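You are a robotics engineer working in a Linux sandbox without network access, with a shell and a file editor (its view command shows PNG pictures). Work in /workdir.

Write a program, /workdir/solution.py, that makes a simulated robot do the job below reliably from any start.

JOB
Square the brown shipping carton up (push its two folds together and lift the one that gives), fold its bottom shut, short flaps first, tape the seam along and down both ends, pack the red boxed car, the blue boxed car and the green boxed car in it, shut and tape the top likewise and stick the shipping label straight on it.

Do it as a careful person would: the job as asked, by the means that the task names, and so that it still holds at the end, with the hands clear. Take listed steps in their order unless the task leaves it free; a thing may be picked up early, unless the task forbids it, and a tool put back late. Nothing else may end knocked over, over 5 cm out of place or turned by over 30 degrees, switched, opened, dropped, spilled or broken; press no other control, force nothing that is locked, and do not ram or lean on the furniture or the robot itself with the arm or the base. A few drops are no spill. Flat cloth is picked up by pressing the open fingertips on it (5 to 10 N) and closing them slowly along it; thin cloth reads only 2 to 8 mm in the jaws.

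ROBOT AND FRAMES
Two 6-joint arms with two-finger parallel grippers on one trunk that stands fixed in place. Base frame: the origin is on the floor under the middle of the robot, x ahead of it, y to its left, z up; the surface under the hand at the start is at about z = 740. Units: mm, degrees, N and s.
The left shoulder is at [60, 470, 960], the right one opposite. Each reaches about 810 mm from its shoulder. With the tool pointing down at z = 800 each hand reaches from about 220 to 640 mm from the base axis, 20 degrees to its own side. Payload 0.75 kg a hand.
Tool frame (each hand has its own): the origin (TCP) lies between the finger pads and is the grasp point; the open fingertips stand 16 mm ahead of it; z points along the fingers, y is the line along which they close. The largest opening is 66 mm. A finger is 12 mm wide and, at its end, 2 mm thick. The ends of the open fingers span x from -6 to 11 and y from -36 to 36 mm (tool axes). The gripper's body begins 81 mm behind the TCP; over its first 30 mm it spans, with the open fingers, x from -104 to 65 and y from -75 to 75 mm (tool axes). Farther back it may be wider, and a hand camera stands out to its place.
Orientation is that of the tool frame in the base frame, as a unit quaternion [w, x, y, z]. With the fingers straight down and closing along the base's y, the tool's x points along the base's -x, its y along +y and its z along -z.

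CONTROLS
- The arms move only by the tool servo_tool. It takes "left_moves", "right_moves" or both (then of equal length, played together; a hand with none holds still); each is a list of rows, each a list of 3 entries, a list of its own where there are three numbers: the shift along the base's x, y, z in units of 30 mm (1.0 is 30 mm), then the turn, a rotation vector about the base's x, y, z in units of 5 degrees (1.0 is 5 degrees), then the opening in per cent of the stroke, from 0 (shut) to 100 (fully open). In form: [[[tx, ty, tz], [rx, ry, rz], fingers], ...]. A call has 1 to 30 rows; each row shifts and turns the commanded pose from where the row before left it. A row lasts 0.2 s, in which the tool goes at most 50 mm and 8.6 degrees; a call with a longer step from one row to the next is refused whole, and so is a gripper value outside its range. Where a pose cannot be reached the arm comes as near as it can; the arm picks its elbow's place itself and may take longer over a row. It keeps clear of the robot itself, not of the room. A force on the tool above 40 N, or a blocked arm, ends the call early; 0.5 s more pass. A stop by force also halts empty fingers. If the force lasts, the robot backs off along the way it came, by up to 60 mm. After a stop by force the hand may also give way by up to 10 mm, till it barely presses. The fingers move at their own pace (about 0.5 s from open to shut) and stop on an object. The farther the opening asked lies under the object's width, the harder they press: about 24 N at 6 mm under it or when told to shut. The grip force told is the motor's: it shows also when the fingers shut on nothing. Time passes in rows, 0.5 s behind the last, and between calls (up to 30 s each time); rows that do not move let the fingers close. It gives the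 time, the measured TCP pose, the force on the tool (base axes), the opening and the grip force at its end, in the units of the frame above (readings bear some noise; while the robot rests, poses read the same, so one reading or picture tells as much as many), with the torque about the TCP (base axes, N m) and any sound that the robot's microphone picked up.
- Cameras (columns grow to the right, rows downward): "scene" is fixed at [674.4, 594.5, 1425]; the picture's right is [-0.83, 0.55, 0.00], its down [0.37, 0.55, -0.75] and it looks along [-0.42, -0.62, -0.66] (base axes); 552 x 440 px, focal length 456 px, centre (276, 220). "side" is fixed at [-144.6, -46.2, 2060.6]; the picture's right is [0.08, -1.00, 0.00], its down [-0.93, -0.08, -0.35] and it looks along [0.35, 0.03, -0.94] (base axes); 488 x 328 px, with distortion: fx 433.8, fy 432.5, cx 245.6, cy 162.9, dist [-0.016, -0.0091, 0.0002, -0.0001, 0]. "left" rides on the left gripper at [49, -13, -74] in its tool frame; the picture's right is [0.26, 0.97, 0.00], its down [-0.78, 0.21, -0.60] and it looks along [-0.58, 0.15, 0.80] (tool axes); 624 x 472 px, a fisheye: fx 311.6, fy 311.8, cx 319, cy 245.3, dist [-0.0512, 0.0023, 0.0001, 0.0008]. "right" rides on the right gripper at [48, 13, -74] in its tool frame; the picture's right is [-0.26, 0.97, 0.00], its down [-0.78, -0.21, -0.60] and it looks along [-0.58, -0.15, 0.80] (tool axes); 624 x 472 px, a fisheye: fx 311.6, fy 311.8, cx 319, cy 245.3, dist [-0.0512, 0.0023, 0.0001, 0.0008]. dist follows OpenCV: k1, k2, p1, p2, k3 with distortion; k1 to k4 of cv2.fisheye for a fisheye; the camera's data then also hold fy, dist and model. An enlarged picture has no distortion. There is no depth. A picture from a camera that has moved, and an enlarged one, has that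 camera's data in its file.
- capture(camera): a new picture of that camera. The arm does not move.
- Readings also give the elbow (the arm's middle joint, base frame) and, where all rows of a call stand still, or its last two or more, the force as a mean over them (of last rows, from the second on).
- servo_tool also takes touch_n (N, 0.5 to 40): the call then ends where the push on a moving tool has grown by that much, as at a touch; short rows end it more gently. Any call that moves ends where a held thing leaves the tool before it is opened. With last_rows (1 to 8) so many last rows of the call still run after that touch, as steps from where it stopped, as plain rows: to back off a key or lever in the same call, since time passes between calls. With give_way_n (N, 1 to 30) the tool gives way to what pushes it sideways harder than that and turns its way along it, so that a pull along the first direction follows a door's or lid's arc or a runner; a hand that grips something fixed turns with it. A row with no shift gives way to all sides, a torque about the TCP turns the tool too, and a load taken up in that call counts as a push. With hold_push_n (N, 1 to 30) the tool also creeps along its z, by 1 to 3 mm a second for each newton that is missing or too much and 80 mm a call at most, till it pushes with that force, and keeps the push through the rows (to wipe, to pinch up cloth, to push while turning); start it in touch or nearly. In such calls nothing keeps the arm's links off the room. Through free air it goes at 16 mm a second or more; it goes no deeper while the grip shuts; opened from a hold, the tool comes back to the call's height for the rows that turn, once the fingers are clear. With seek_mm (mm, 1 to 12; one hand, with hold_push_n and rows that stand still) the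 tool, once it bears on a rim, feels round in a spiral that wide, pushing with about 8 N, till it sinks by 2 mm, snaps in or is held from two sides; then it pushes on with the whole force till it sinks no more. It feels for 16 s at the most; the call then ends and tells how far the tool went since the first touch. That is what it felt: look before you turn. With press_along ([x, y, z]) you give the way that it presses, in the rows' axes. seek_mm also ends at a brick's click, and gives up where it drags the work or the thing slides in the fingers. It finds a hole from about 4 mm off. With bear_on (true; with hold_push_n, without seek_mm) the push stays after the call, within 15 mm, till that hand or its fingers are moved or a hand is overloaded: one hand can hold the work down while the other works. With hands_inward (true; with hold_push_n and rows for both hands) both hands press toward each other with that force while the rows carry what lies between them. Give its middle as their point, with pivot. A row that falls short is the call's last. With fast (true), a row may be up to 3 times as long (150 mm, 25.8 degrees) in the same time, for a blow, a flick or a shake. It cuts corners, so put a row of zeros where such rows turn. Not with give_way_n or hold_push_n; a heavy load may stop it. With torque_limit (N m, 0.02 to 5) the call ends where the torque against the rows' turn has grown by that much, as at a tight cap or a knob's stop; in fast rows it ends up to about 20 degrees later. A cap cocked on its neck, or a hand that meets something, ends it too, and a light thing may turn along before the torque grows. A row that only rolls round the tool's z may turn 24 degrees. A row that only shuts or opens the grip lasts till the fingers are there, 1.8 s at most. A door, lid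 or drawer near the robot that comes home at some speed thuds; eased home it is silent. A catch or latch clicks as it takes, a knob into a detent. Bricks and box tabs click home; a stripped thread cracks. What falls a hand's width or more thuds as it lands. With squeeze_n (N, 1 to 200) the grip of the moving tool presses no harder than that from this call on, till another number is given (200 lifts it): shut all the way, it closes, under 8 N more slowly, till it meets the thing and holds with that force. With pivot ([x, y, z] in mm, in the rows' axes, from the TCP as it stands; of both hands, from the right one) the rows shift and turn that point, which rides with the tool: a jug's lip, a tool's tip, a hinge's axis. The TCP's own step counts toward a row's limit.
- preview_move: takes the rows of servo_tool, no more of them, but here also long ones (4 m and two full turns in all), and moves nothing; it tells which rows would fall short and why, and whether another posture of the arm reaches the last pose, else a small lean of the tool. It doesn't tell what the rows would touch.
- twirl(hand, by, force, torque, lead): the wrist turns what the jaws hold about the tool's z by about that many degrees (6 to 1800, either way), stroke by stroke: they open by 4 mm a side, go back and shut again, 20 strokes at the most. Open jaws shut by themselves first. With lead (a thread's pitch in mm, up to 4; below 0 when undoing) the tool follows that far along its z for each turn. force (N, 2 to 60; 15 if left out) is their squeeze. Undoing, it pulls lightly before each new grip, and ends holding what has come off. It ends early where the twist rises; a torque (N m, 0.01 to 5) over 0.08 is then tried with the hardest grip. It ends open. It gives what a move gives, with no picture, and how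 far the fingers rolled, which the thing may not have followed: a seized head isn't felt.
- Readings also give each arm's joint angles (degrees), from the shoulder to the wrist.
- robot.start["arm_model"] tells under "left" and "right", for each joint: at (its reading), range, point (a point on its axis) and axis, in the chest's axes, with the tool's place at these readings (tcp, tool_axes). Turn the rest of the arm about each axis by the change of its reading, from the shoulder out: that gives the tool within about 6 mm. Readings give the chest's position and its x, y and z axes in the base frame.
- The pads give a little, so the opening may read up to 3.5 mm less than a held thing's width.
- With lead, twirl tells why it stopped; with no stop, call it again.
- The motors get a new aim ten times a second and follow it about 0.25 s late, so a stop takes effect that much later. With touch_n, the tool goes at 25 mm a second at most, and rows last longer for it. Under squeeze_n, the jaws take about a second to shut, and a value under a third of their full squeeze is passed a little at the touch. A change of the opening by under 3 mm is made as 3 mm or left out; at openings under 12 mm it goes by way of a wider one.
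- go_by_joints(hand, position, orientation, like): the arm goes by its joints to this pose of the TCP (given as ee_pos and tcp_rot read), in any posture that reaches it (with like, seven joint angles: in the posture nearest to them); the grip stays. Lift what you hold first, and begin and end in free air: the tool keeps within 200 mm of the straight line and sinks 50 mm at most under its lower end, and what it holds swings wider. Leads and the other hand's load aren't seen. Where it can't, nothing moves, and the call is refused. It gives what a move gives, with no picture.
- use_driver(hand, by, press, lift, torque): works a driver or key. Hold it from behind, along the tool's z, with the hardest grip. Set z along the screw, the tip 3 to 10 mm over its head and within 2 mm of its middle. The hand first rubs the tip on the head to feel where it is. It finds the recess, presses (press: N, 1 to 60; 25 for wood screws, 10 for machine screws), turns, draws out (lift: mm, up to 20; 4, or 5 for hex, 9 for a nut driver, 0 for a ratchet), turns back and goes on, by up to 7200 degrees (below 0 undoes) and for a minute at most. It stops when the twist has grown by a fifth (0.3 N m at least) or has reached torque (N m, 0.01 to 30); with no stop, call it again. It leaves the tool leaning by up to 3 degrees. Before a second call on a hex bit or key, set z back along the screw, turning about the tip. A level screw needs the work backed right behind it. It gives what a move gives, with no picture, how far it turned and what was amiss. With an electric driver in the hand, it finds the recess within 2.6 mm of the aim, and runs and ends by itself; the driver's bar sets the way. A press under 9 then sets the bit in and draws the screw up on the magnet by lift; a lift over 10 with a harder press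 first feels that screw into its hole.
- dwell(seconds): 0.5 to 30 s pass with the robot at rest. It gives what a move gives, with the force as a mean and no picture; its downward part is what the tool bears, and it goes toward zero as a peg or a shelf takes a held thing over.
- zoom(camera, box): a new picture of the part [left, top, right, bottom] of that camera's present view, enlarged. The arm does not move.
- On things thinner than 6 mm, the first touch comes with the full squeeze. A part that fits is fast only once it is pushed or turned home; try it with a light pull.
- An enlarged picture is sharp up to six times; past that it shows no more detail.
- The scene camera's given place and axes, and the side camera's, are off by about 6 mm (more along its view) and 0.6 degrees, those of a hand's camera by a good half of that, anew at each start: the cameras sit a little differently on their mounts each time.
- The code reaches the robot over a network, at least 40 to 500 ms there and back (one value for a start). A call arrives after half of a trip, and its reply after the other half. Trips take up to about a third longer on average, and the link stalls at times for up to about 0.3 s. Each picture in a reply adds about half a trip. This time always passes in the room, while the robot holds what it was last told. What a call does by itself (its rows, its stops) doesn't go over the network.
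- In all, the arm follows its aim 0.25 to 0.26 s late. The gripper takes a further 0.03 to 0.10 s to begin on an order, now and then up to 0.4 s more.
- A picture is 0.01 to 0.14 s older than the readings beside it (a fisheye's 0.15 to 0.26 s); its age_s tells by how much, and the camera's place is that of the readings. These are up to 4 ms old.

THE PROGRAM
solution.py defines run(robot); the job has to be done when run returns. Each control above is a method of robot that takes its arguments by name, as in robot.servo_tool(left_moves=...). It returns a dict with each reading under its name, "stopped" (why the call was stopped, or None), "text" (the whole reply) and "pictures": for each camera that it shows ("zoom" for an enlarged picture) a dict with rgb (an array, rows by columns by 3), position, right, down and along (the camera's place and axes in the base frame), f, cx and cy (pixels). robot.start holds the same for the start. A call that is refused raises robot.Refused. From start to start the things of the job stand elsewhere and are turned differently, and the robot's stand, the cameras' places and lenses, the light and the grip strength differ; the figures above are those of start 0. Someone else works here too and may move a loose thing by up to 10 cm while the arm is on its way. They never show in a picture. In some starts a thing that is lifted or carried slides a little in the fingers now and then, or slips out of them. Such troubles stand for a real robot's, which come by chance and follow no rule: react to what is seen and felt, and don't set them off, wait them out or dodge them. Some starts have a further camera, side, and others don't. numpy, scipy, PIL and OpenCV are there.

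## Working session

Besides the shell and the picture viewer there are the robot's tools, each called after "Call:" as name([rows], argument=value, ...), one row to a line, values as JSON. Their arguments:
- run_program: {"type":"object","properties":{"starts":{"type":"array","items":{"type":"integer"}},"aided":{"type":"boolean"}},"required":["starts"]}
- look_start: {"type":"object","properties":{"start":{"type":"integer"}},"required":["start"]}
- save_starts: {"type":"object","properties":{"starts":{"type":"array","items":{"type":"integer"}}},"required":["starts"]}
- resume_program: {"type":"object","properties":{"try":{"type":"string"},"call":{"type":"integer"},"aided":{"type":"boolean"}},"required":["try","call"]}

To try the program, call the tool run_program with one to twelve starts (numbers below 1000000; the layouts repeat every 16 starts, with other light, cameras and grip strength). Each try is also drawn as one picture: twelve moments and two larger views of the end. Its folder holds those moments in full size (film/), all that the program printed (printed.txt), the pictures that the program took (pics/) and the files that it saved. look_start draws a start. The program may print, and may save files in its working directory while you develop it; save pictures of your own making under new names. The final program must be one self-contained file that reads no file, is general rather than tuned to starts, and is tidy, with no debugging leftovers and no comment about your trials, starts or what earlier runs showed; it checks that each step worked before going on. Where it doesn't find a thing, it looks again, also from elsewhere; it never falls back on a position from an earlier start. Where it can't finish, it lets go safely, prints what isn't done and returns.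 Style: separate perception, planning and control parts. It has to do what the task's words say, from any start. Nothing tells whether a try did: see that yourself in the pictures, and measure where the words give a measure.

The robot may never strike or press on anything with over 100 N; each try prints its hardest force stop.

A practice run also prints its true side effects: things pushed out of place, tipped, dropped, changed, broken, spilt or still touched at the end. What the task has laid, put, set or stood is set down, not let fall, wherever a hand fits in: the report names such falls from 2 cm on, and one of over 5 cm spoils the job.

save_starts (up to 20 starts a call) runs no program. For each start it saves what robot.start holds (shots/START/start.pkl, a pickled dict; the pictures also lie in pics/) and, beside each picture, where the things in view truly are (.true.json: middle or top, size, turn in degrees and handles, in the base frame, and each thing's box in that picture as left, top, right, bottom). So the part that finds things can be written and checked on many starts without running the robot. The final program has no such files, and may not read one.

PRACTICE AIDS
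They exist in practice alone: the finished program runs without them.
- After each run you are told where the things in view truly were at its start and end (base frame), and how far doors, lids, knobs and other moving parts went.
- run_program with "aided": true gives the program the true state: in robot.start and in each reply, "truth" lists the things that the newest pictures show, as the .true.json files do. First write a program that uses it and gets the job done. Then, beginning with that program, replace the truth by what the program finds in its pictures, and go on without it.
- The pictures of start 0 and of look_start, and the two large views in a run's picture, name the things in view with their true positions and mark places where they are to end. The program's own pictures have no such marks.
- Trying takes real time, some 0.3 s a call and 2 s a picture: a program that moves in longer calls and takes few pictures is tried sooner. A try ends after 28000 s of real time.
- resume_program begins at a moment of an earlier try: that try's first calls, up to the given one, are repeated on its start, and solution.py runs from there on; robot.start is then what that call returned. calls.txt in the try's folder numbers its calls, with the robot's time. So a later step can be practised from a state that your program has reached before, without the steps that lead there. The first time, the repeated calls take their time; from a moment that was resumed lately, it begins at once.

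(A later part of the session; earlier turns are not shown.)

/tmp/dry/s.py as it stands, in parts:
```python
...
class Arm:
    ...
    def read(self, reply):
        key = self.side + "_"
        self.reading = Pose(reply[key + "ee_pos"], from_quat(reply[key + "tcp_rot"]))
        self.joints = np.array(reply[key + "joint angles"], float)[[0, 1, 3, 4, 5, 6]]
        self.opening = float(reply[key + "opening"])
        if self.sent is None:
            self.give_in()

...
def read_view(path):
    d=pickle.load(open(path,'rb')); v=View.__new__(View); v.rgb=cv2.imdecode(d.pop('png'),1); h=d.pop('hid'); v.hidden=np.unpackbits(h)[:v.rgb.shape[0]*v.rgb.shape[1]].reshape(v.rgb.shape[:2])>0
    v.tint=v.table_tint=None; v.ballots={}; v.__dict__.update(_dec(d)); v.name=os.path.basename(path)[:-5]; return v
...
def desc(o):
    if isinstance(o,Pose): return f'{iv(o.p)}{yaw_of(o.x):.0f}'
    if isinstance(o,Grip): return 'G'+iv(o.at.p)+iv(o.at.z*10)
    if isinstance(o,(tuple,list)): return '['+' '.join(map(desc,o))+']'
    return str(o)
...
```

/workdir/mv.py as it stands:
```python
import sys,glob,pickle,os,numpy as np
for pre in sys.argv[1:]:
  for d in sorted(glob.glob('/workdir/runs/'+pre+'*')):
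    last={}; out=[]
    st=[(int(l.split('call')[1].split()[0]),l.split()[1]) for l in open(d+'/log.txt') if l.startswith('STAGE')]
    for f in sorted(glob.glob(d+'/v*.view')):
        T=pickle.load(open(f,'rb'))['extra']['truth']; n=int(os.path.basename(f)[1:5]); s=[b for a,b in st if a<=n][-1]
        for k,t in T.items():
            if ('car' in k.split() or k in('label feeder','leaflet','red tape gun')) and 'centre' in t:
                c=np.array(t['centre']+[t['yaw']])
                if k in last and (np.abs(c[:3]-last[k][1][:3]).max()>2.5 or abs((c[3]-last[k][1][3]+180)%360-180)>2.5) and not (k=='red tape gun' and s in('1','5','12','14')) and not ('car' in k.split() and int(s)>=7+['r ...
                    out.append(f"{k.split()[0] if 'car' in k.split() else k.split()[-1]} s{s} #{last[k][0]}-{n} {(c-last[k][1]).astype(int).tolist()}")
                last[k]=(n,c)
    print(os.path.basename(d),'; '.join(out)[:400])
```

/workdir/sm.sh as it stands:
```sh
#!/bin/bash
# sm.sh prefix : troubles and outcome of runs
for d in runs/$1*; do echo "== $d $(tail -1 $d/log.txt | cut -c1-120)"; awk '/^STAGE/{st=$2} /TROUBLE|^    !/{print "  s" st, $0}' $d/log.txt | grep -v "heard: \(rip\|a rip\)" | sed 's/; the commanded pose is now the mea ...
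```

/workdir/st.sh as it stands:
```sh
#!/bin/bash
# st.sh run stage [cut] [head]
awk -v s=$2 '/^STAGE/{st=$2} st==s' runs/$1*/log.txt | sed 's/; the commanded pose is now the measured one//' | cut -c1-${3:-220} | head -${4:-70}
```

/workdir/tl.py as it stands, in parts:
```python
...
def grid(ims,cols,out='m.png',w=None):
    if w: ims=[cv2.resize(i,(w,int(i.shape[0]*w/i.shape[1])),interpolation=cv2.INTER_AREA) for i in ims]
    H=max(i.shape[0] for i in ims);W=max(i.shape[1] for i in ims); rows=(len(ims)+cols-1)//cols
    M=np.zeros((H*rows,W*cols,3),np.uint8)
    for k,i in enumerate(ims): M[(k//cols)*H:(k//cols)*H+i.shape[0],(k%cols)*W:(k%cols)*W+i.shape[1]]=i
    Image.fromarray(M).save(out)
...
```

Call:
run_program(starts=[104,106,108,109,111,126], aided=true)

```text
start 104: the program ran to its end; ended at 1592 s after 729 calls; force stops 0; side effects: none; picture: runs/132_start104/film.png
truly, at the start (base frame, mm): brown shipping carton middle [378.0, 77.0, 742.0], turned -94.0 degrees; red boxed car middle [310.0, 351.0, 761.0], turned -67.0 degrees; brown shipping carton inside top [331.0, 80.0, 816.0], turned -94.0 degrees; blue boxed car middle [420.0, 283.0, 761.0], turned 87.0 degrees; green boxed car middle [566.0, 316.0, 761.0], turned 82.0 degrees; shipping label middle [557.0, -245.0, 815.0], turned -60.0 degrees; brown shipping carton back bottom flap middle [279.0, -62.0, 751.0], turned to 0.0 degrees (shut 90.0, open 0.0); brown shipping carton back wall middle [369.0, -67.0, 751.0], turned to 178.0 degrees (shut 90.0, open 0.0); brown shipping carton front bottom flap middle [288.0, 83.0, 742.0], turned to 0.0 degrees (shut 90.0, open 0.0); brown shipping carton left bottom flap middle [294.0, 110.0, 748.0], turned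 to 0.0 degrees (shut 90.0, open 0.0); brown shipping carton back top flap middle [459.0, -73.0, 751.0], turned to 0.0 degrees (shut 90.0, open 0.0); brown shipping carton left wall middle [380.0, 105.0, 748.0], turned to 2.0 degrees (shut 90.0, open 0.0); brown shipping carton left top flap middle [466.0, 99.0, 748.0], turned to 0.0 degrees (shut 90.0, open 0.0); brown shipping carton front top flap middle [468.0, 72.0, 742.0], turned to 0.0 degrees (shut 90.0, open 0.0); carton leaflet middle [744.0, 140.0, 873.0], turned -95.0 degrees; red tape gun middle [354.0, -334.0, 769.0], turned -70.0 degrees
truly, at the end (base frame, mm): brown shipping carton middle [332.0, -92.0, 795.0], turned 152.0 degrees; red boxed car middle [426.0, -57.0, 769.0], turned -124.0 degrees; brown shipping carton inside top [368.0, -27.0, 748.0], turned 152.0 degrees; blue boxed car middle [305.0, 3.0, 769.0], turned 66.0 degrees; green boxed car middle [365.0, -28.0, 765.0], turned 61.0 degrees; shipping label middle [354.0, -52.0, 850.0], turned 64.0 degrees; red tape gun middle [353.0, -334.0, 769.0], turned -70.0 degrees; guide pillar middle [355.0, -595.0, 775.0], turned -90.0 degrees; guide pillar middle [355.0, -655.0, 775.0], turned -90.0 degrees; cavity insert middle [435.0, -600.0, 753.0], turned 86.0 degrees; cavity insert middle [510.0, -600.0, 753.0], turned -87.0 degrees; cavity insert middle [435.0, -675.0, 753.0], turned -90.0 degrees; brown shipping carton front top flap middle [350.0, -60.0, 848.0], turned to 90.1 degrees (shut 90.0, open 0.0); cavity insert middle [510.0, -675.0, 753.0], turned 94.0 degrees; label feeder middle [580.0, -232.0, 777.0], turned -60.0 degrees; brown shipping carton left top flap middle [425.0, -58.0, 844.0], turned to 89.8 degrees (shut 90.0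, open 0.0)
truly, parts that move: brown shipping carton back bottom flap turns from 90 (shut) to 0 (open) degrees: 0 at the start, -1.7 to 90.3 on the way, 90 at the end; brown shipping carton back wall turns from 90 (shut) to 0 (open) degrees: 178 at the start, 45 to 178 on the way, 90.1 at the end; brown shipping carton front bottom flap turns from 90 (shut) to 0 (open) degrees: 0 at the start, 0 to 90.3 on the way, 90 at the end; brown shipping carton left bottom flap turns from 90 (shut) to 0 (open) degrees: 0 at the start, -11.8 to 133.9 on the way, 89.7 at the end; brown shipping carton back top flap turns from 90 (shut) to 0 (open) degrees: 0 at the start, -45.6 to 90.4 on the way, 90.1 at the end; brown shipping carton left wall turns from 90 (shut) to 0 (open) degrees: 2 at the start, 2 to 135 on the way, 89.9 at the end; brown shipping carton left top flap turns from 90 (shut) to 0 (open) degrees: 0 at the start, 0 to 134.7 on the way, 89.8 at the end; brown shipping carton front top flap turns from 90 (shut) to 0 (open) degrees: 0 at the start, -46.2 to 90.3 on the way, 90.1 at the end

start 106: the program ran to its end; ended at 1737 s after 777 calls; force stops 0; side effects: none; picture: runs/132_start106/film.png
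truly, at the start (base frame, mm): brown shipping carton middle [382.0, 57.0, 742.0], turned -90.0 degrees; red boxed car middle [361.0, 307.0, 761.0], turned 109.0 degrees; brown shipping carton inside top [335.0, 57.0, 816.0], turned -90.0 degrees; blue boxed car middle [472.0, 301.0, 761.0], turned -92.0 degrees; green boxed car middle [662.0, 250.0, 761.0], turned -142.0 degrees; shipping label middle [531.0, -282.0, 815.0], turned -99.0 degrees; brown shipping carton back wall middle [381.0, -88.0, 751.0], turned to 178.0 degrees (shut 90.0, open 0.0); brown shipping carton back bottom flap middle [291.0, -87.0, 751.0], turned to 0.0 degrees (shut 90.0, open 0.0); brown shipping carton right wall middle [381.0, -116.0, 744.0], turned to 2.0 degrees (shut 90.0, open 0.0); brown shipping carton right bottom flap middle [295.0, -115.0, 744.0], turned to -0.0 degrees (shut 90.0, open 0.0); brown shipping carton back top flap middle [471.0, -88.0, 751.0], turned to 0.0 degrees (shut 90.0, open 0.0); brown shipping carton right top flap middle [467.0, -116.0, 744.0], turned to -0.0 degrees (shut 90.0, open 0.0); brown shipping carton front bottom flap middle [292.0, 57.0, 742.0], turned to 0.0 degrees (shut 90.0, open 0.0); brown shipping carton left wall middle [382.0, 85.0, 748.0], turned to 2.0 degrees (shut 90.0, open 0.0); brown shipping carton left bottom flap middle [296.0, 85.0, 748.0], turned to 0.0 degrees (shut 90.0, open 0.0); brown shipping carton front top flap middle [472.0, 57.0, 742.0], turned to 0.0 degrees (shut 90.0, open 0.0)
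truly, at the end (base frame, mm): brown shipping carton middle [343.0, -119.0, 795.0], turned 151.0 degrees; red boxed car middle [320.0, -21.0, 769.0], turned -125.0 degrees; brown shipping carton inside top [379.0, -54.0, 748.0], turned 151.0 degrees; blue boxed car middle [441.0, -81.0, 769.0], turned 67.0 degrees; green boxed car middle [382.0, -49.0, 765.0], turned -118.0 degrees; shipping label middle [364.0, -84.0, 850.0], turned 62.0 degrees; red tape gun middle [358.0, -372.0, 769.0], turned -70.0 degrees; guide pillar middle [355.0, -645.0, 775.0], turned -90.0 degrees; guide pillar middle [355.0, -705.0, 775.0], turned -90.0 degrees; cavity insert middle [435.0, -650.0, 753.0], turned 86.0 degrees; label feeder middle [557.0, -286.0, 777.0], turned -99.0 degrees; brown shipping carton front top flap middle [361.0, -87.0, 848.0], turned to 90.1 degrees (shut 90.0, open 0.0); cavity insert middle [510.0, -650.0, 753.0], turned -87.0 degrees; brown shipping carton left top flap middle [436.0, -86.0, 844.0], turned to 89.8 degrees (shut 90.0, open 0.0); cavity insert middle [435.0, -725.0, 753.0], turned -90.0 degrees; brown shipping carton left wall middle [468.0, -104.0, 795.0], turned to 90.0 degrees (shut 90.0, open 0.0)
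truly, parts that move: brown shipping carton back wall turns from 90 (shut) to 0 (open) degrees: 178 at the start, 45 to 178 on the way, 90 at the end; brown shipping carton back bottom flap turns from 90 (shut) to 0 (open) degrees: 0 at the start, -2.1 to 90.3 on the way, 90 at the end; brown shipping carton right wall turns from 90 (shut) to 0 (open) degrees: 2 at the start, 2 to 135 on the way, 90 at the end; brown shipping carton right bottom flap turns from 90 (shut) to 0 (open) degrees: -0 at the start, -12.2 to 134.7 on the way, 89.7 at the end; brown shipping carton back top flap turns from 90 (shut) to 0 (open) degrees: 0 at the start, -46.5 to 90.3 on the way, 90.1 at the end; brown shipping carton right top flap turns from 90 (shut) to 0 (open) degrees: -0 at the start, -0 to 135.1 on the way, 89.8 at the end; brown shipping carton front bottom flap turns from 90 (shut) to 0 (open) degrees: 0 at the start, 0 to 90.3 on the way, 90 at the end; brown shipping carton left wall turns from 90 (shut) to 0 (open) degrees: 2 at the start, 2 to 135 on the way, 90 at the end

start 108: the program ran to its end; ended at 1576 s after 759 calls; force stops 0; side effects: none; picture: runs/132_start108/film.png
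truly, at the start (base frame, mm): brown shipping carton middle [374.0, -5.0, 742.0], turned -97.0 degrees; red boxed car middle [241.0, 247.0, 761.0], turned -84.0 degrees; brown shipping carton inside top [327.0, 0.0, 816.0], turned -97.0 degrees; blue boxed car middle [469.0, 177.0, 761.0], turned 89.0 degrees; green boxed car middle [442.0, 316.0, 761.0], turned 145.0 degrees; shipping label middle [527.0, -355.0, 815.0], turned -97.0 degrees; brown shipping carton back wall middle [357.0, -149.0, 751.0], turned to 178.0 degrees (shut 90.0, open 0.0); brown shipping carton back bottom flap middle [268.0, -139.0, 751.0], turned to 0.0 degrees (shut 90.0, open 0.0); brown shipping carton back top flap middle [447.0, -159.0, 751.0], turned to 0.0 degrees (shut 90.0, open 0.0); brown shipping carton left wall middle [377.0, 22.0, 748.0], turned to 2.0 degrees (shut 90.0, open 0.0); brown shipping carton front bottom flap middle [284.0, 5.0, 742.0], turned to 0.0 degrees (shut 90.0, open 0.0); brown shipping carton left bottom flap middle [292.0, 32.0, 748.0], turned to 0.0 degrees (shut 90.0, open 0.0); brown shipping carton front top flap middle [463.0, -15.0, 742.0], turned to 0.0 degrees (shut 90.0, open 0.0); brown shipping carton left top flap middle [463.0, 12.0, 748.0], turned to 0.0 degrees (shut 90.0, open 0.0); red tape gun middle [308.0, -381.0, 769.0], turned -66.0 degrees; carton leaflet middle [668.0, 9.0, 873.0], turned -92.0 degrees
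truly, at the end (base frame, mm): brown shipping carton middle [314.0, -114.0, 795.0], turned 150.0 degrees; red boxed car middle [406.0, -82.0, 769.0], turned 60.0 degrees; brown shipping carton inside top [350.0, -49.0, 748.0], turned 150.0 degrees; blue boxed car middle [291.0, -16.0, 769.0], turned 64.0 degrees; green boxed car middle [352.0, -48.0, 765.0], turned 61.0 degrees; shipping label middle [340.0, -76.0, 850.0], turned 61.0 degrees; red tape gun middle [311.0, -390.0, 769.0], turned -83.0 degrees; guide pillar middle [305.0, -645.0, 775.0], turned -90.0 degrees; cavity insert middle [385.0, -650.0, 753.0], turned 86.0 degrees; label feeder middle [553.0, -358.0, 777.0], turned -97.0 degrees; guide pillar middle [305.0, -705.0, 775.0], turned -90.0 degrees; cavity insert middle [460.0, -650.0, 753.0], turned -87.0 degrees; brown shipping carton front top flap middle [332.0, -82.0, 848.0], turned to 90.1 degrees (shut 90.0, open 0.0); brown shipping carton left top flap middle [407.0, -81.0, 844.0], turned to 89.8 degrees (shut 90.0, open 0.0); cavity insert middle [385.0, -725.0, 753.0], turned -90.0 degrees; brown shipping carton left wall middle [439.0, -100.0, 795.0], turned to 90.0 degrees (shut 90.0, open 0.0)
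truly, parts that move: brown shipping carton back wall turns from 90 (shut) to 0 (open) degrees: 178 at the start, 45 to 178 on the way, 90 at the end; brown shipping carton back bottom flap turns from 90 (shut) to 0 (open) degrees: 0 at the start, -1.2 to 90.3 on the way, 90 at the end; brown shipping carton back top flap turns from 90 (shut) to 0 (open) degrees: 0 at the start, -44.7 to 90.3 on the way, 90.1 at the end; brown shipping carton left wall turns from 90 (shut) to 0 (open) degrees: 2 at the start, 2 to 135 on the way, 90 at the end; brown shipping carton front bottom flap turns from 90 (shut) to 0 (open) degrees: 0 at the start, 0 to 90.3 on the way, 90 at the end; brown shipping carton left bottom flap turns from 90 (shut) to 0 (open) degrees: 0 at the start, -11.9 to 134.4 on the way, 89.7 at the end; brown shipping carton front top flap turns from 90 (shut) to 0 (open) degrees: 0 at the start, -44.7 to 90.3 on the way, 90.1 at the end; brown shipping carton left top flap turns from 90 (shut) to 0 (open) degrees: 0 at the start, 0 to 133.8 on the way, 89.8 at the end

start 109: the program ran to its end; ended at 1762 s after 791 calls; force stops 0; side effects: none; picture: runs/132_start109/film.png
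truly, at the start (base frame, mm): brown shipping carton middle [459.0, 152.0, 742.0], turned -115.0 degrees; red boxed car middle [278.0, 318.0, 761.0], turned 112.0 degrees; brown shipping carton inside top [417.0, 171.0, 816.0], turned -115.0 degrees; blue boxed car middle [385.0, 369.0, 761.0], turned -90.0 degrees; green boxed car middle [575.0, 412.0, 761.0], turned 74.0 degrees; shipping label middle [502.0, -176.0, 815.0], turned -66.0 degrees; brown shipping carton back wall middle [399.0, 20.0, 751.0], turned to 178.0 degrees (shut 90.0, open 0.0); brown shipping carton back bottom flap middle [317.0, 57.0, 751.0], turned to 0.0 degrees (shut 90.0, open 0.0); brown shipping carton back top flap middle [481.0, -17.0, 751.0], turned to 0.0 degrees (shut 90.0, open 0.0); brown shipping carton front bottom flap middle [377.0, 189.0, 742.0], turned to 0.0 degrees (shut 90.0, open 0.0); label feeder middle [526.0, -165.0, 777.0], turned -66.0 degrees; brown shipping carton left wall middle [471.0, 177.0, 748.0], turned to 2.0 degrees (shut 90.0, open 0.0); brown shipping carton left bottom flap middle [392.0, 213.0, 748.0], turned to 0.0 degrees (shut 90.0, open 0.0); brown shipping carton front top flap middle [541.0, 115.0, 742.0], turned to 0.0 degrees (shut 90.0, open 0.0); brown shipping carton left top flap middle [549.0, 141.0, 748.0], turned to 0.0 degrees (shut 90.0, open 0.0); red tape gun middle [315.0, -272.0, 769.0], turned -68.0 degrees
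truly, at the end (base frame, mm): brown shipping carton middle [280.0, 1.0, 795.0], turned 140.0 degrees; red boxed car middle [380.0, 17.0, 769.0], turned 44.0 degrees; brown shipping carton inside top [328.0, 58.0, 748.0], turned 140.0 degrees; blue boxed car middle [271.0, 98.0, 769.0], turned -127.0 degrees; green boxed car middle [328.0, 60.0, 765.0], turned 50.0 degrees; shipping label middle [310.0, 34.0, 850.0], turned 49.0 degrees; guide pillar middle [305.0, -545.0, 775.0], turned -90.0 degrees; red tape gun middle [330.0, -273.0, 769.0], turned -67.0 degrees; guide pillar middle [305.0, -605.0, 775.0], turned -90.0 degrees; cavity insert middle [385.0, -550.0, 753.0], turned 86.0 degrees; cavity insert middle [460.0, -550.0, 753.0], turned -87.0 degrees; cavity insert middle [385.0, -625.0, 753.0], turned -90.0 degrees; cavity insert middle [460.0, -625.0, 753.0], turned 94.0 degrees; brown shipping carton right top flap middle [278.0, 100.0, 844.0], turned to 89.9 degrees (shut 90.0, open 0.0); brown shipping carton right wall middle [250.0, 124.0, 795.0], turned to 90.0 degrees (shut 90.0, open 0.0); brown shipping carton back top flap middle [352.0, 87.0, 848.0], turned to 90.1 degrees (shut 90.0, open 0.0)
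truly, parts that move: brown shipping carton back wall turns from 90 (shut) to 0 (open) degrees: 178 at the start, 45 to 178 on the way, 90 at the end; brown shipping carton back bottom flap turns from 90 (shut) to 0 (open) degrees: 0 at the start, -2.6 to 90.3 on the way, 90 at the end; brown shipping carton back top flap turns from 90 (shut) to 0 (open) degrees: 0 at the start, -47.3 to 90.3 on the way, 90.1 at the end; brown shipping carton front bottom flap turns from 90 (shut) to 0 (open) degrees: 0 at the start, -0.1 to 90.3 on the way, 90 at the end; brown shipping carton left wall turns from 90 (shut) to 0 (open) degrees: 2 at the start, 2 to 135 on the way, 90 at the end; brown shipping carton left bottom flap turns from 90 (shut) to 0 (open) degrees: 0 at the start, -12.1 to 134.7 on the way, 89.7 at the end; brown shipping carton front top flap turns from 90 (shut) to 0 (open) degrees: 0 at the start, -43.9 to 90.3 on the way, 90.2 at the end; brown shipping carton left top flap turns from 90 (shut) to 0 (open) degrees: 0 at the start, -0.1 to 134.2 on the way, 89.9 at the end

start 111: the program ran to its end; ended at 1701 s after 757 calls; force stops 0; side effects: none; picture: runs/132_start111/film.png
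truly, at the start (base frame, mm): brown shipping carton middle [457.0, 145.0, 742.0], turned -103.0 degrees; red boxed car middle [367.0, 376.0, 761.0], turned -109.0 degrees; brown shipping carton inside top [411.0, 156.0, 816.0], turned -103.0 degrees; blue boxed car middle [466.0, 371.0, 761.0], turned -89.0 degrees; green boxed car middle [628.0, 326.0, 761.0], turned -43.0 degrees; shipping label middle [639.0, -302.0, 815.0], turned -127.0 degrees; brown shipping carton back bottom flap middle [335.0, 25.0, 751.0], turned to 0.0 degrees (shut 90.0, open 0.0); brown shipping carton right bottom flap middle [333.0, -3.0, 744.0], turned to -0.0 degrees (shut 90.0, open 0.0); brown shipping carton back wall middle [423.0, 4.0, 751.0], turned to 178.0 degrees (shut 90.0, open 0.0); brown shipping carton right wall middle [417.0, -23.0, 744.0], turned to 2.0 degrees (shut 90.0, open 0.0); brown shipping carton front bottom flap middle [369.0, 166.0, 742.0], turned to 0.0 degrees (shut 90.0, open 0.0); brown shipping carton left bottom flap middle [379.0, 192.0, 748.0], turned to 0.0 degrees (shut 90.0, open 0.0); brown shipping carton right top flap middle [500.0, -43.0, 744.0], turned to -0.0 degrees (shut 90.0, open 0.0); brown shipping carton back top flap middle [511.0, -17.0, 751.0], turned to 0.0 degrees (shut 90.0, open 0.0); brown shipping carton left wall middle [463.0, 172.0, 748.0], turned to 2.0 degrees (shut 90.0, open 0.0); brown shipping carton front top flap middle [544.0, 124.0, 742.0], turned to 0.0 degrees (shut 90.0, open 0.0)
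truly, at the end (base frame, mm): brown shipping carton middle [333.0, -117.0, 795.0], turned 151.0 degrees; red boxed car middle [428.0, -82.0, 769.0], turned -124.0 degrees; brown shipping carton inside top [369.0, -52.0, 748.0], turned 151.0 degrees; blue boxed car middle [305.0, -21.0, 769.0], turned -117.0 degrees; green boxed car middle [367.0, -52.0, 767.0], turned -119.0 degrees; shipping label middle [355.0, -80.0, 850.0], turned 62.0 degrees; guide pillar middle [405.0, -545.0, 775.0], turned -90.0 degrees; guide pillar middle [405.0, -605.0, 775.0], turned -90.0 degrees; red tape gun middle [497.0, -328.0, 769.0], turned -101.0 degrees; cavity insert middle [485.0, -550.0, 753.0], turned 86.0 degrees; cavity insert middle [485.0, -625.0, 753.0], turned -90.0 degrees; brown shipping carton front top flap middle [351.0, -85.0, 848.0], turned to 90.2 degrees (shut 90.0, open 0.0); cavity insert middle [560.0, -550.0, 753.0], turned -87.0 degrees; clamp bar middle [380.0, -705.0, 746.0], turned -3.0 degrees; brown shipping carton left top flap middle [426.0, -83.0, 844.0], turned to 89.9 degrees (shut 90.0, open 0.0); cavity insert middle [560.0, -625.0, 753.0], turned 94.0 degrees
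truly, parts that move: brown shipping carton back bottom flap turns from 90 (shut) to 0 (open) degrees: 0 at the start, -1.2 to 90.3 on the way, 90 at the end; brown shipping carton right bottom flap turns from 90 (shut) to 0 (open) degrees: -0 at the start, -11.2 to 135.4 on the way, 89.7 at the end; brown shipping carton back wall turns from 90 (shut) to 0 (open) degrees: 178 at the start, 45 to 178 on the way, 90 at the end; brown shipping carton right wall turns from 90 (shut) to 0 (open) degrees: 2 at the start, 2 to 135 on the way, 90 at the end; brown shipping carton front bottom flap turns from 90 (shut) to 0 (open) degrees: 0 at the start, 0 to 90.3 on the way, 90 at the end; brown shipping carton left bottom flap turns from 90 (shut) to 0 (open) degrees: 0 at the start, -11.8 to 134.8 on the way, 89.7 at the end; brown shipping carton right top flap turns from 90 (shut) to 0 (open) degrees: -0 at the start, -0 to 134.6 on the way, 89.9 at the end; brown shipping carton back top flap turns from 90 (shut) to 0 (open) degrees: 0 at the start, -45.1 to 90.4 on the way, 90.1 at the end

start 126: the program ran to its end; ended at 1240 s after 512 calls; force stops 1, the hardest at 40 N; side effects: ship green is still touched; picture: runs/132_start126/film.png
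truly, at the start (base frame, mm): brown shipping carton middle [361.0, 111.0, 742.0], turned -101.0 degrees; red boxed car middle [265.0, 329.0, 761.0], turned -86.0 degrees; brown shipping carton inside top [315.0, 121.0, 816.0], turned -101.0 degrees; blue boxed car middle [458.0, 335.0, 761.0], turned -95.0 degrees; green boxed car middle [548.0, 107.0, 761.0], turned -98.0 degrees; shipping label middle [498.0, -310.0, 815.0], turned -62.0 degrees; brown shipping carton back wall middle [332.0, -31.0, 751.0], turned to 178.0 degrees (shut 90.0, open 0.0); brown shipping carton back top flap middle [421.0, -48.0, 751.0], turned to 0.0 degrees (shut 90.0, open 0.0); brown shipping carton back bottom flap middle [244.0, -13.0, 751.0], turned to 0.0 degrees (shut 90.0, open 0.0); brown shipping carton front top flap middle [449.0, 94.0, 742.0], turned to 0.0 degrees (shut 90.0, open 0.0); brown shipping carton left wall middle [366.0, 139.0, 748.0], turned to 2.0 degrees (shut 90.0, open 0.0); brown shipping carton left bottom flap middle [282.0, 155.0, 748.0], turned to 0.0 degrees (shut 90.0, open 0.0); brown shipping carton left top flap middle [451.0, 122.0, 748.0], turned to 0.0 degrees (shut 90.0, open 0.0); brown shipping carton front bottom flap middle [273.0, 129.0, 742.0], turned to 0.0 degrees (shut 90.0, open 0.0); red tape gun middle [309.0, -312.0, 769.0], turned -73.0 degrees; label feeder middle [521.0, -297.0, 777.0], turned -62.0 degrees
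truly, at the end (base frame, mm): brown shipping carton middle [388.0, -84.0, 795.0], turned -173.0 degrees; red boxed car middle [447.0, -1.0, 769.0], turned -88.0 degrees; brown shipping carton inside top [380.0, -10.0, 748.0], turned -173.0 degrees; blue boxed car middle [314.0, -20.0, 769.0], turned -77.0 degrees; green boxed car middle [592.0, 138.0, 801.0], turned 29.0 degrees; shipping label middle [498.0, -310.0, 815.0], turned -62.0 degrees; carton leaflet middle [754.0, 95.0, 873.0], turned -88.0 degrees; brown shipping carton left wall middle [480.0, 2.0, 795.0], turned to 89.3 degrees (shut 90.0, open 0.0); brown shipping carton left top flap middle [480.0, 2.0, 881.0], turned to 0.1 degrees (shut 90.0, open 0.0); brown shipping carton left bottom flap middle [443.0, -3.0, 745.0], turned to 89.7 degrees (shut 90.0, open 0.0); brown shipping carton back wall middle [369.0, 63.0, 795.0], turned to 90.7 degrees (shut 90.0, open 0.0); brown shipping carton back top flap middle [368.0, 77.0, 882.0], turned to -21.6 degrees (shut 90.0, open 0.0); brown shipping carton back bottom flap middle [374.0, 27.0, 742.0], turned to 90.0 degrees (shut 90.0, open 0.0); brown shipping carton front bottom flap middle [384.0, -47.0, 742.0], turned to 90.0 degrees (shut 90.0, open 0.0); brown shipping carton front top flap middle [390.0, -97.0, 883.0], turned to -20.1 degrees (shut 90.0, open 0.0); red tape gun middle [311.0, -327.0, 769.0], turned -71.0 degrees
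truly, parts that move: brown shipping carton back wall turns from 90 (shut) to 0 (open) degrees: 178 at the start, 45 to 178 on the way, 90.7 at the end; brown shipping carton back top flap turns from 90 (shut) to 0 (open) degrees: 0 at the start, -47.3 to 2 on the way, -21.6 at the end; brown shipping carton back bottom flap turns from 90 (shut) to 0 (open) degrees: 0 at the start, -1.5 to 90.3 on the way, 90 at the end; brown shipping carton front top flap turns from 90 (shut) to 0 (open) degrees: 0 at the start, -44.6 to 2.5 on the way, -20.1 at the end; brown shipping carton left wall turns from 90 (shut) to 0 (open) degrees: 2 at the start, 2 to 135 on the way, 89.3 at the end; brown shipping carton left bottom flap turns from 90 (shut) to 0 (open) degrees: 0 at the start, -10.8 to 134.1 on the way, 89.7 at the end; brown shipping carton left top flap turns from 90 (shut) to 0 (open) degrees: 0 at the start, -0.1 to 0.1 on the way, 0.1 at the end; brown shipping carton front bottom flap turns from 90 (shut) to 0 (open) degrees: 0 at the start, 0 to 90.3 on the way, 90 at the end
```

```bash
cd /workdir; ./sm.sh 132 200 12; python3 mv.py 132 | cut -c1-260
```

```text
== runs/132_start104 END call 729 clock 1591.7 cpu 222
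  s5     ! 309 servo_tool  ['heard: snap']
  s12     ! 624 servo_tool  ['heard: snap']
== runs/132_start106 END call 777 clock 1737.2 cpu 202
  s2   TROUBLE 118 its folds do not give @  run:3092 square_up:2316 push_folds:2411
  s5     ! 337 servo_tool  ['heard: snap']
  s12     ! 689 servo_tool  ['heard: snap']
== runs/132_start108 END call 759 clock 1575.8 cpu 191
  s2   TROUBLE 101 its folds do not give @  run:3092 square_up:2316 push_folds:2411
  s5     ! 326 servo_tool  ['heard: snap']
  s12     ! 673 servo_tool  ['heard: snap']
== runs/132_start109 END call 791 clock 1762.2 cpu 229
  s5     ! 338 servo_tool  ['heard: snap']
  s12     ! 664 servo_tool  ['heard: snap']
== runs/132_start111 END call 757 clock 1701.0 cpu 193
  s5     ! 322 servo_tool  ['heard: snap']
  s12     ! 652 servo_tool  ['heard: snap']
  s12     ! 665 servo_tool  ["left hand out of reach, approached as far as the arm can: row 18 (row 18: the arm would meet the robot's body; short by 13.0 mm and 7.0 degrees)"]
== runs/132_start126 GAVE UP Trouble('the green car does not come down on the table')
  s5     ! 325 servo_tool  ['heard: snap']
  s9   TROUBLE 502 the green car slips in the fingers @ run:3092 pack:2698 pack_car:2775 stow_car:2788 check_hold:2786
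  s9     ! 510 servo_tool stopped in row 2 (left hand): the force on the tool passed its limit at 40 N (the readings are from after the stop) []
  s9   TROUBLE 512 the green car does not come down on the table @ <module>:74 run:3092 pack:2700 let_go:2276 set_down:2265
132_start104 gun s2 #68-86 [50, 19, 0, 41]
132_start106 
132_start108 
132_start109 gun s2 #69-90 [93, -47, 0, 38]
132_start111 gun s2 #74-91 [-1, -43, 0, -27]
132_start126 gun s2 #71-86 [1, -12, 0, 3]
```

```bash
cd /workdir && ./st.sh 132_start126 9 210 70; ls runs/132_start126/*.view | tail -8 | xargs -n1 basename | tr '\n' ' '; cat > /tmp/v.py <<'EOF'
exec(open('/workdir/tl.py').read())
V=[read_view(f) for f in sorted(glob.glob('/workdir/runs/132_start126/*.view'))[-4:]]
for v in V: print(v.name,{k:(t.get('centre'),t.get('yaw'),t.get('tilt')) for k,t in v.extra['truth'].items() if 'green' in k},desc(v.extra['arms']['left']))
grid([v.rgb for v in V]+[np.array(Image.open(sorted(glob.glob('/workdir/runs/132_start126/film/*'))[-1]).convert('RGB'))],3,w=430)
EOF
python3 /tmp/v.py
```

```text
STAGE 9 packing the green car call 470 clock 1156.8 cpu 127
  chose best_place (379,-15,848)7 20
  fit find green 0473l (551,103,762)80 d [ 2.2  0.7 -1.9] a0.53 err(0,0,0) -0 tilt0
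  chose best_grip G(-33,0,19)(-5,0,-9) 2
  rated best_grip G(-33,0,19)(-5,0,-9) 2
  fit stayed green 0477l (550,102,762)80 d [-0.3 -1.   0.1] a0.89 err(0,-1,0) -0 tilt0
   do reach_for 2238 #478 (0,0,-1)
   do reach_for 2240 #479 (2,1,-2)
   grip left 34 50.4 26.1N
   do lift 2251 #482 (-2,0,3)
  chose shift_car (570,190,762)80 20
   do set_down 2261 #486 (1,-2,0)
   do set_down 2269 #488 (0,-1,1)
  fit find green 0490l (569,192,762)79 d [-0.8  1.8 -1.3] a0.66 err(-2,-1,0) 0 tilt0
  fit stayed green 0495l (570,192,762)79 d [ 0.4  0.3 -0.1] a0.94 err(-1,0,0) 0 tilt0
   do reach_for 2238 #496 (1,-1,2)
   do reach_for 2240 #498 (1,0,1)
   grip left 34 50.4 26.1N
   do lift 2251 #501 (-1,-1,3)
  fit in_hand green 0502l (563,145,811)79 d [ -7.   -1.8 -22.9  77.8] a0.48 err(-2,-4,8) 4 tilt86
  TROUBLE 502 the green car slips in the fingers @ run:3092 pack:2698 pack_car:2775 stow_car:2788 check_hold:2786
    peak 509 left (-8,4,35) ['set_down']
   do set_down 2261 #509 (-18,4,-48)
    ! 510 servo_tool stopped in row 2 (left hand): the force on the tool passed its limit at 40 N (the readings are from after the stop) []
    peak 511 left (-13,8,30) ['set_down']
   do set_down 2261 #511 (-13,6,-44)
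    peak 512 left (-24,9,28) ['set_down']
   do set_down 2261 #512 (-8,13,-44)
  TROUBLE 512 the green car does not come down on the table @ <module>:74 run:3092 pack:2700 let_go:2276 set_down:2265
GAVE UP Trouble('the green car does not come down on the table')
v0458right.view v0463left.view v0469left.view v0473left.view v0477left.view v0490left.view v0495left.view v0502left.view v0477left {'green boxed car': ([550.0, 108.0, 761.0], -99.0, 0)} (565,187,821)-100
v0490left {'green boxed car': ([569.0, 198.0, 761.0], -101.0, 0)} (601,262,854)-95
v0495left {'green boxed car': ([569.0, 198.0, 761.0], -101.0, 0)} (568,188,831)79
v0502left {'green boxed car': ([563.0, 154.0, 803.0], -104.0, 86)} (564,160,878)79
```

View /workdir/m.png

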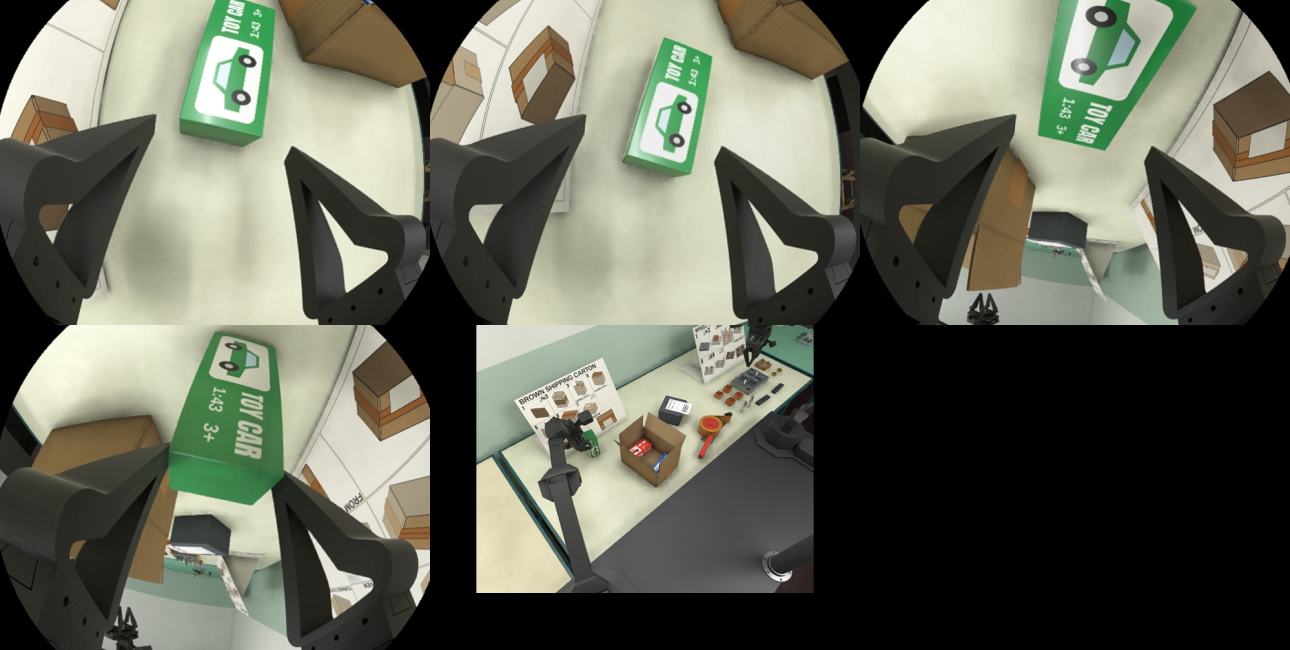

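```bash
cd /workdir && wc -l src/*.py && grep -n "def " src/p_job.py | head -120
```

```text
   247 src/a_geom.py
    80 src/b_cam.py
   208 src/c_perc.py
   287 src/d_shape.py
   185 src/dev.py
   157 src/f_space.py
    61 src/g_post.py
   523 src/h_plan.py
   333 src/k_ctrl.py
   208 src/m_look.py
   801 src/p_job.py
  3090 total
20:def needed(choice, failure="it is out of reach"):
29:    def __init__(self, robot):
38:    def stages(self):
55:    def attempt(self, act, tries=3):
65:    def achieve(self, act, done, failure):
78:    def get_clear(self):
90:    def carton_room(self, carton, *rims):
93:    def best_drag(self, start, goal, spots):
97:    def dragging(self, start, goal, spots):
100:    def at_carton(self, plan, grips, nose=TIP_MIDDLE):
118:    def best_grip(self, name, place, grips, opening):
123:    def reach_for(self, name, grips, opening):
144:    def lift(self, name):
149:    def set_down(self, name, place, opening):
167:    def let_go(self):
177:    def make_room(self):
185:        def rate(stand):
201:    def square_up(self):
223:    def rate_standing(self, tube, rim):
229:    def best_standing(self, tube):
235:    def best_raising(self, tube, place=None):
237:        def rate(way):
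245:    def rate_opening(self, flat, angle, place, standing):
250:    def drag_flat_carton(self):
256:        def flat_at(middle):
259:        def rate(middle):
278:    def push_folds(self):
313:    def stand_up(self):
329:    def bend_square(self):
347:    def best_pinch(self, carton, goal):
350:    def station_carton(self, places, rate_work):
355:        def rate(rim):
363:        def best_place():
367:        def slide(goal):
386:    def fold_short_flaps(self):
389:        def fold():
401:    def fold_long_flaps(self):
404:        def rate(rim):
412:        def plan(carton):
416:        def fold():
434:    def return_gun(self):
440:    def lay_gun_down(self):
447:    def best_home(self, carton):
456:    def gun_room(self, boxes):
459:    def ease_at_gun(self, steps, boxes):
463:    def tape(self):
481:    def hold_gun(self, held):
485:    def take_gun(self):
498:    def best_slopes(self, rim, held, favoured=115):
501:        def rate(slopes):
509:    def best_stroke(self, rim, push, slope):
512:    def see_gun_in_hand(self, *cameras):
516:    def run_tape(self, push, slope):
524:        def roll(part, left=None, raised=0.0):
529:        def roll_on_wall(onto, along, left):
559:    def turn_over(self):
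565:        def rate(way):
571:        def roll(goal, *press):
577:        def spread():
591:    def pack(self, name):
601:    def take_car(self, name, grips):
613:    def shift_car(self, name):
617:        def rate(place):
627:    def best_pull(self, name):
631:        def rate(way):
640:    def pull_car(self, name, goal, lean, slant):
648:    def bring_car(self, name):
657:    def pack_car(self, name):
660:        def rate(rim):
673:    def stow_car(self, name, number, held, size):
677:        def check_hold(mm, degrees):
700:    def best_labelling(self, rim):
702:        def rate(way):
709:    def place_shut_carton(self):
713:        def rate(rim):
724:        def drag(goal):
737:    def stick_label(self):
761:    def take_label(self):
788:def run(robot):
```

```bash
cd /workdir && ./st.sh 132_start126 9 220 80
```

```text
STAGE 9 packing the green car call 470 clock 1156.8 cpu 127
  chose best_place (379,-15,848)7 20
  fit find green 0473l (551,103,762)80 d [ 2.2  0.7 -1.9] a0.53 err(0,0,0) -0 tilt0
  chose best_grip G(-33,0,19)(-5,0,-9) 2
  rated best_grip G(-33,0,19)(-5,0,-9) 2
  fit stayed green 0477l (550,102,762)80 d [-0.3 -1.   0.1] a0.89 err(0,-1,0) -0 tilt0
   do reach_for 2238 #478 (0,0,-1)
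   do reach_for 2240 #479 (2,1,-2)
   grip left 34 50.4 26.1N
   do lift 2251 #482 (-2,0,3)
  chose shift_car (570,190,762)80 20
   do set_down 2261 #486 (1,-2,0)
   do set_down 2269 #488 (0,-1,1)
  fit find green 0490l (569,192,762)79 d [-0.8  1.8 -1.3] a0.66 err(-2,-1,0) 0 tilt0
  fit stayed green 0495l (570,192,762)79 d [ 0.4  0.3 -0.1] a0.94 err(-1,0,0) 0 tilt0
   do reach_for 2238 #496 (1,-1,2)
   do reach_for 2240 #498 (1,0,1)
   grip left 34 50.4 26.1N
   do lift 2251 #501 (-1,-1,3)
  fit in_hand green 0502l (563,145,811)79 d [ -7.   -1.8 -22.9  77.8] a0.48 err(-2,-4,8) 4 tilt86
  TROUBLE 502 the green car slips in the fingers @ run:3092 pack:2698 pack_car:2775 stow_car:2788 check_hold:2786
    peak 509 left (-8,4,35) ['set_down']
   do set_down 2261 #509 (-18,4,-48)
    ! 510 servo_tool stopped in row 2 (left hand): the force on the tool passed its limit at 40 N (the readings are from after the stop) []
    peak 511 left (-13,8,30) ['set_down']
   do set_down 2261 #511 (-13,6,-44)
    peak 512 left (-24,9,28) ['set_down']
   do set_down 2261 #512 (-8,13,-44)
  TROUBLE 512 the green car does not come down on the table @ <module>:74 run:3092 pack:2700 let_go:2276 set_down:2265
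GAVE UP Trouble('the green car does not come down on the table')
```

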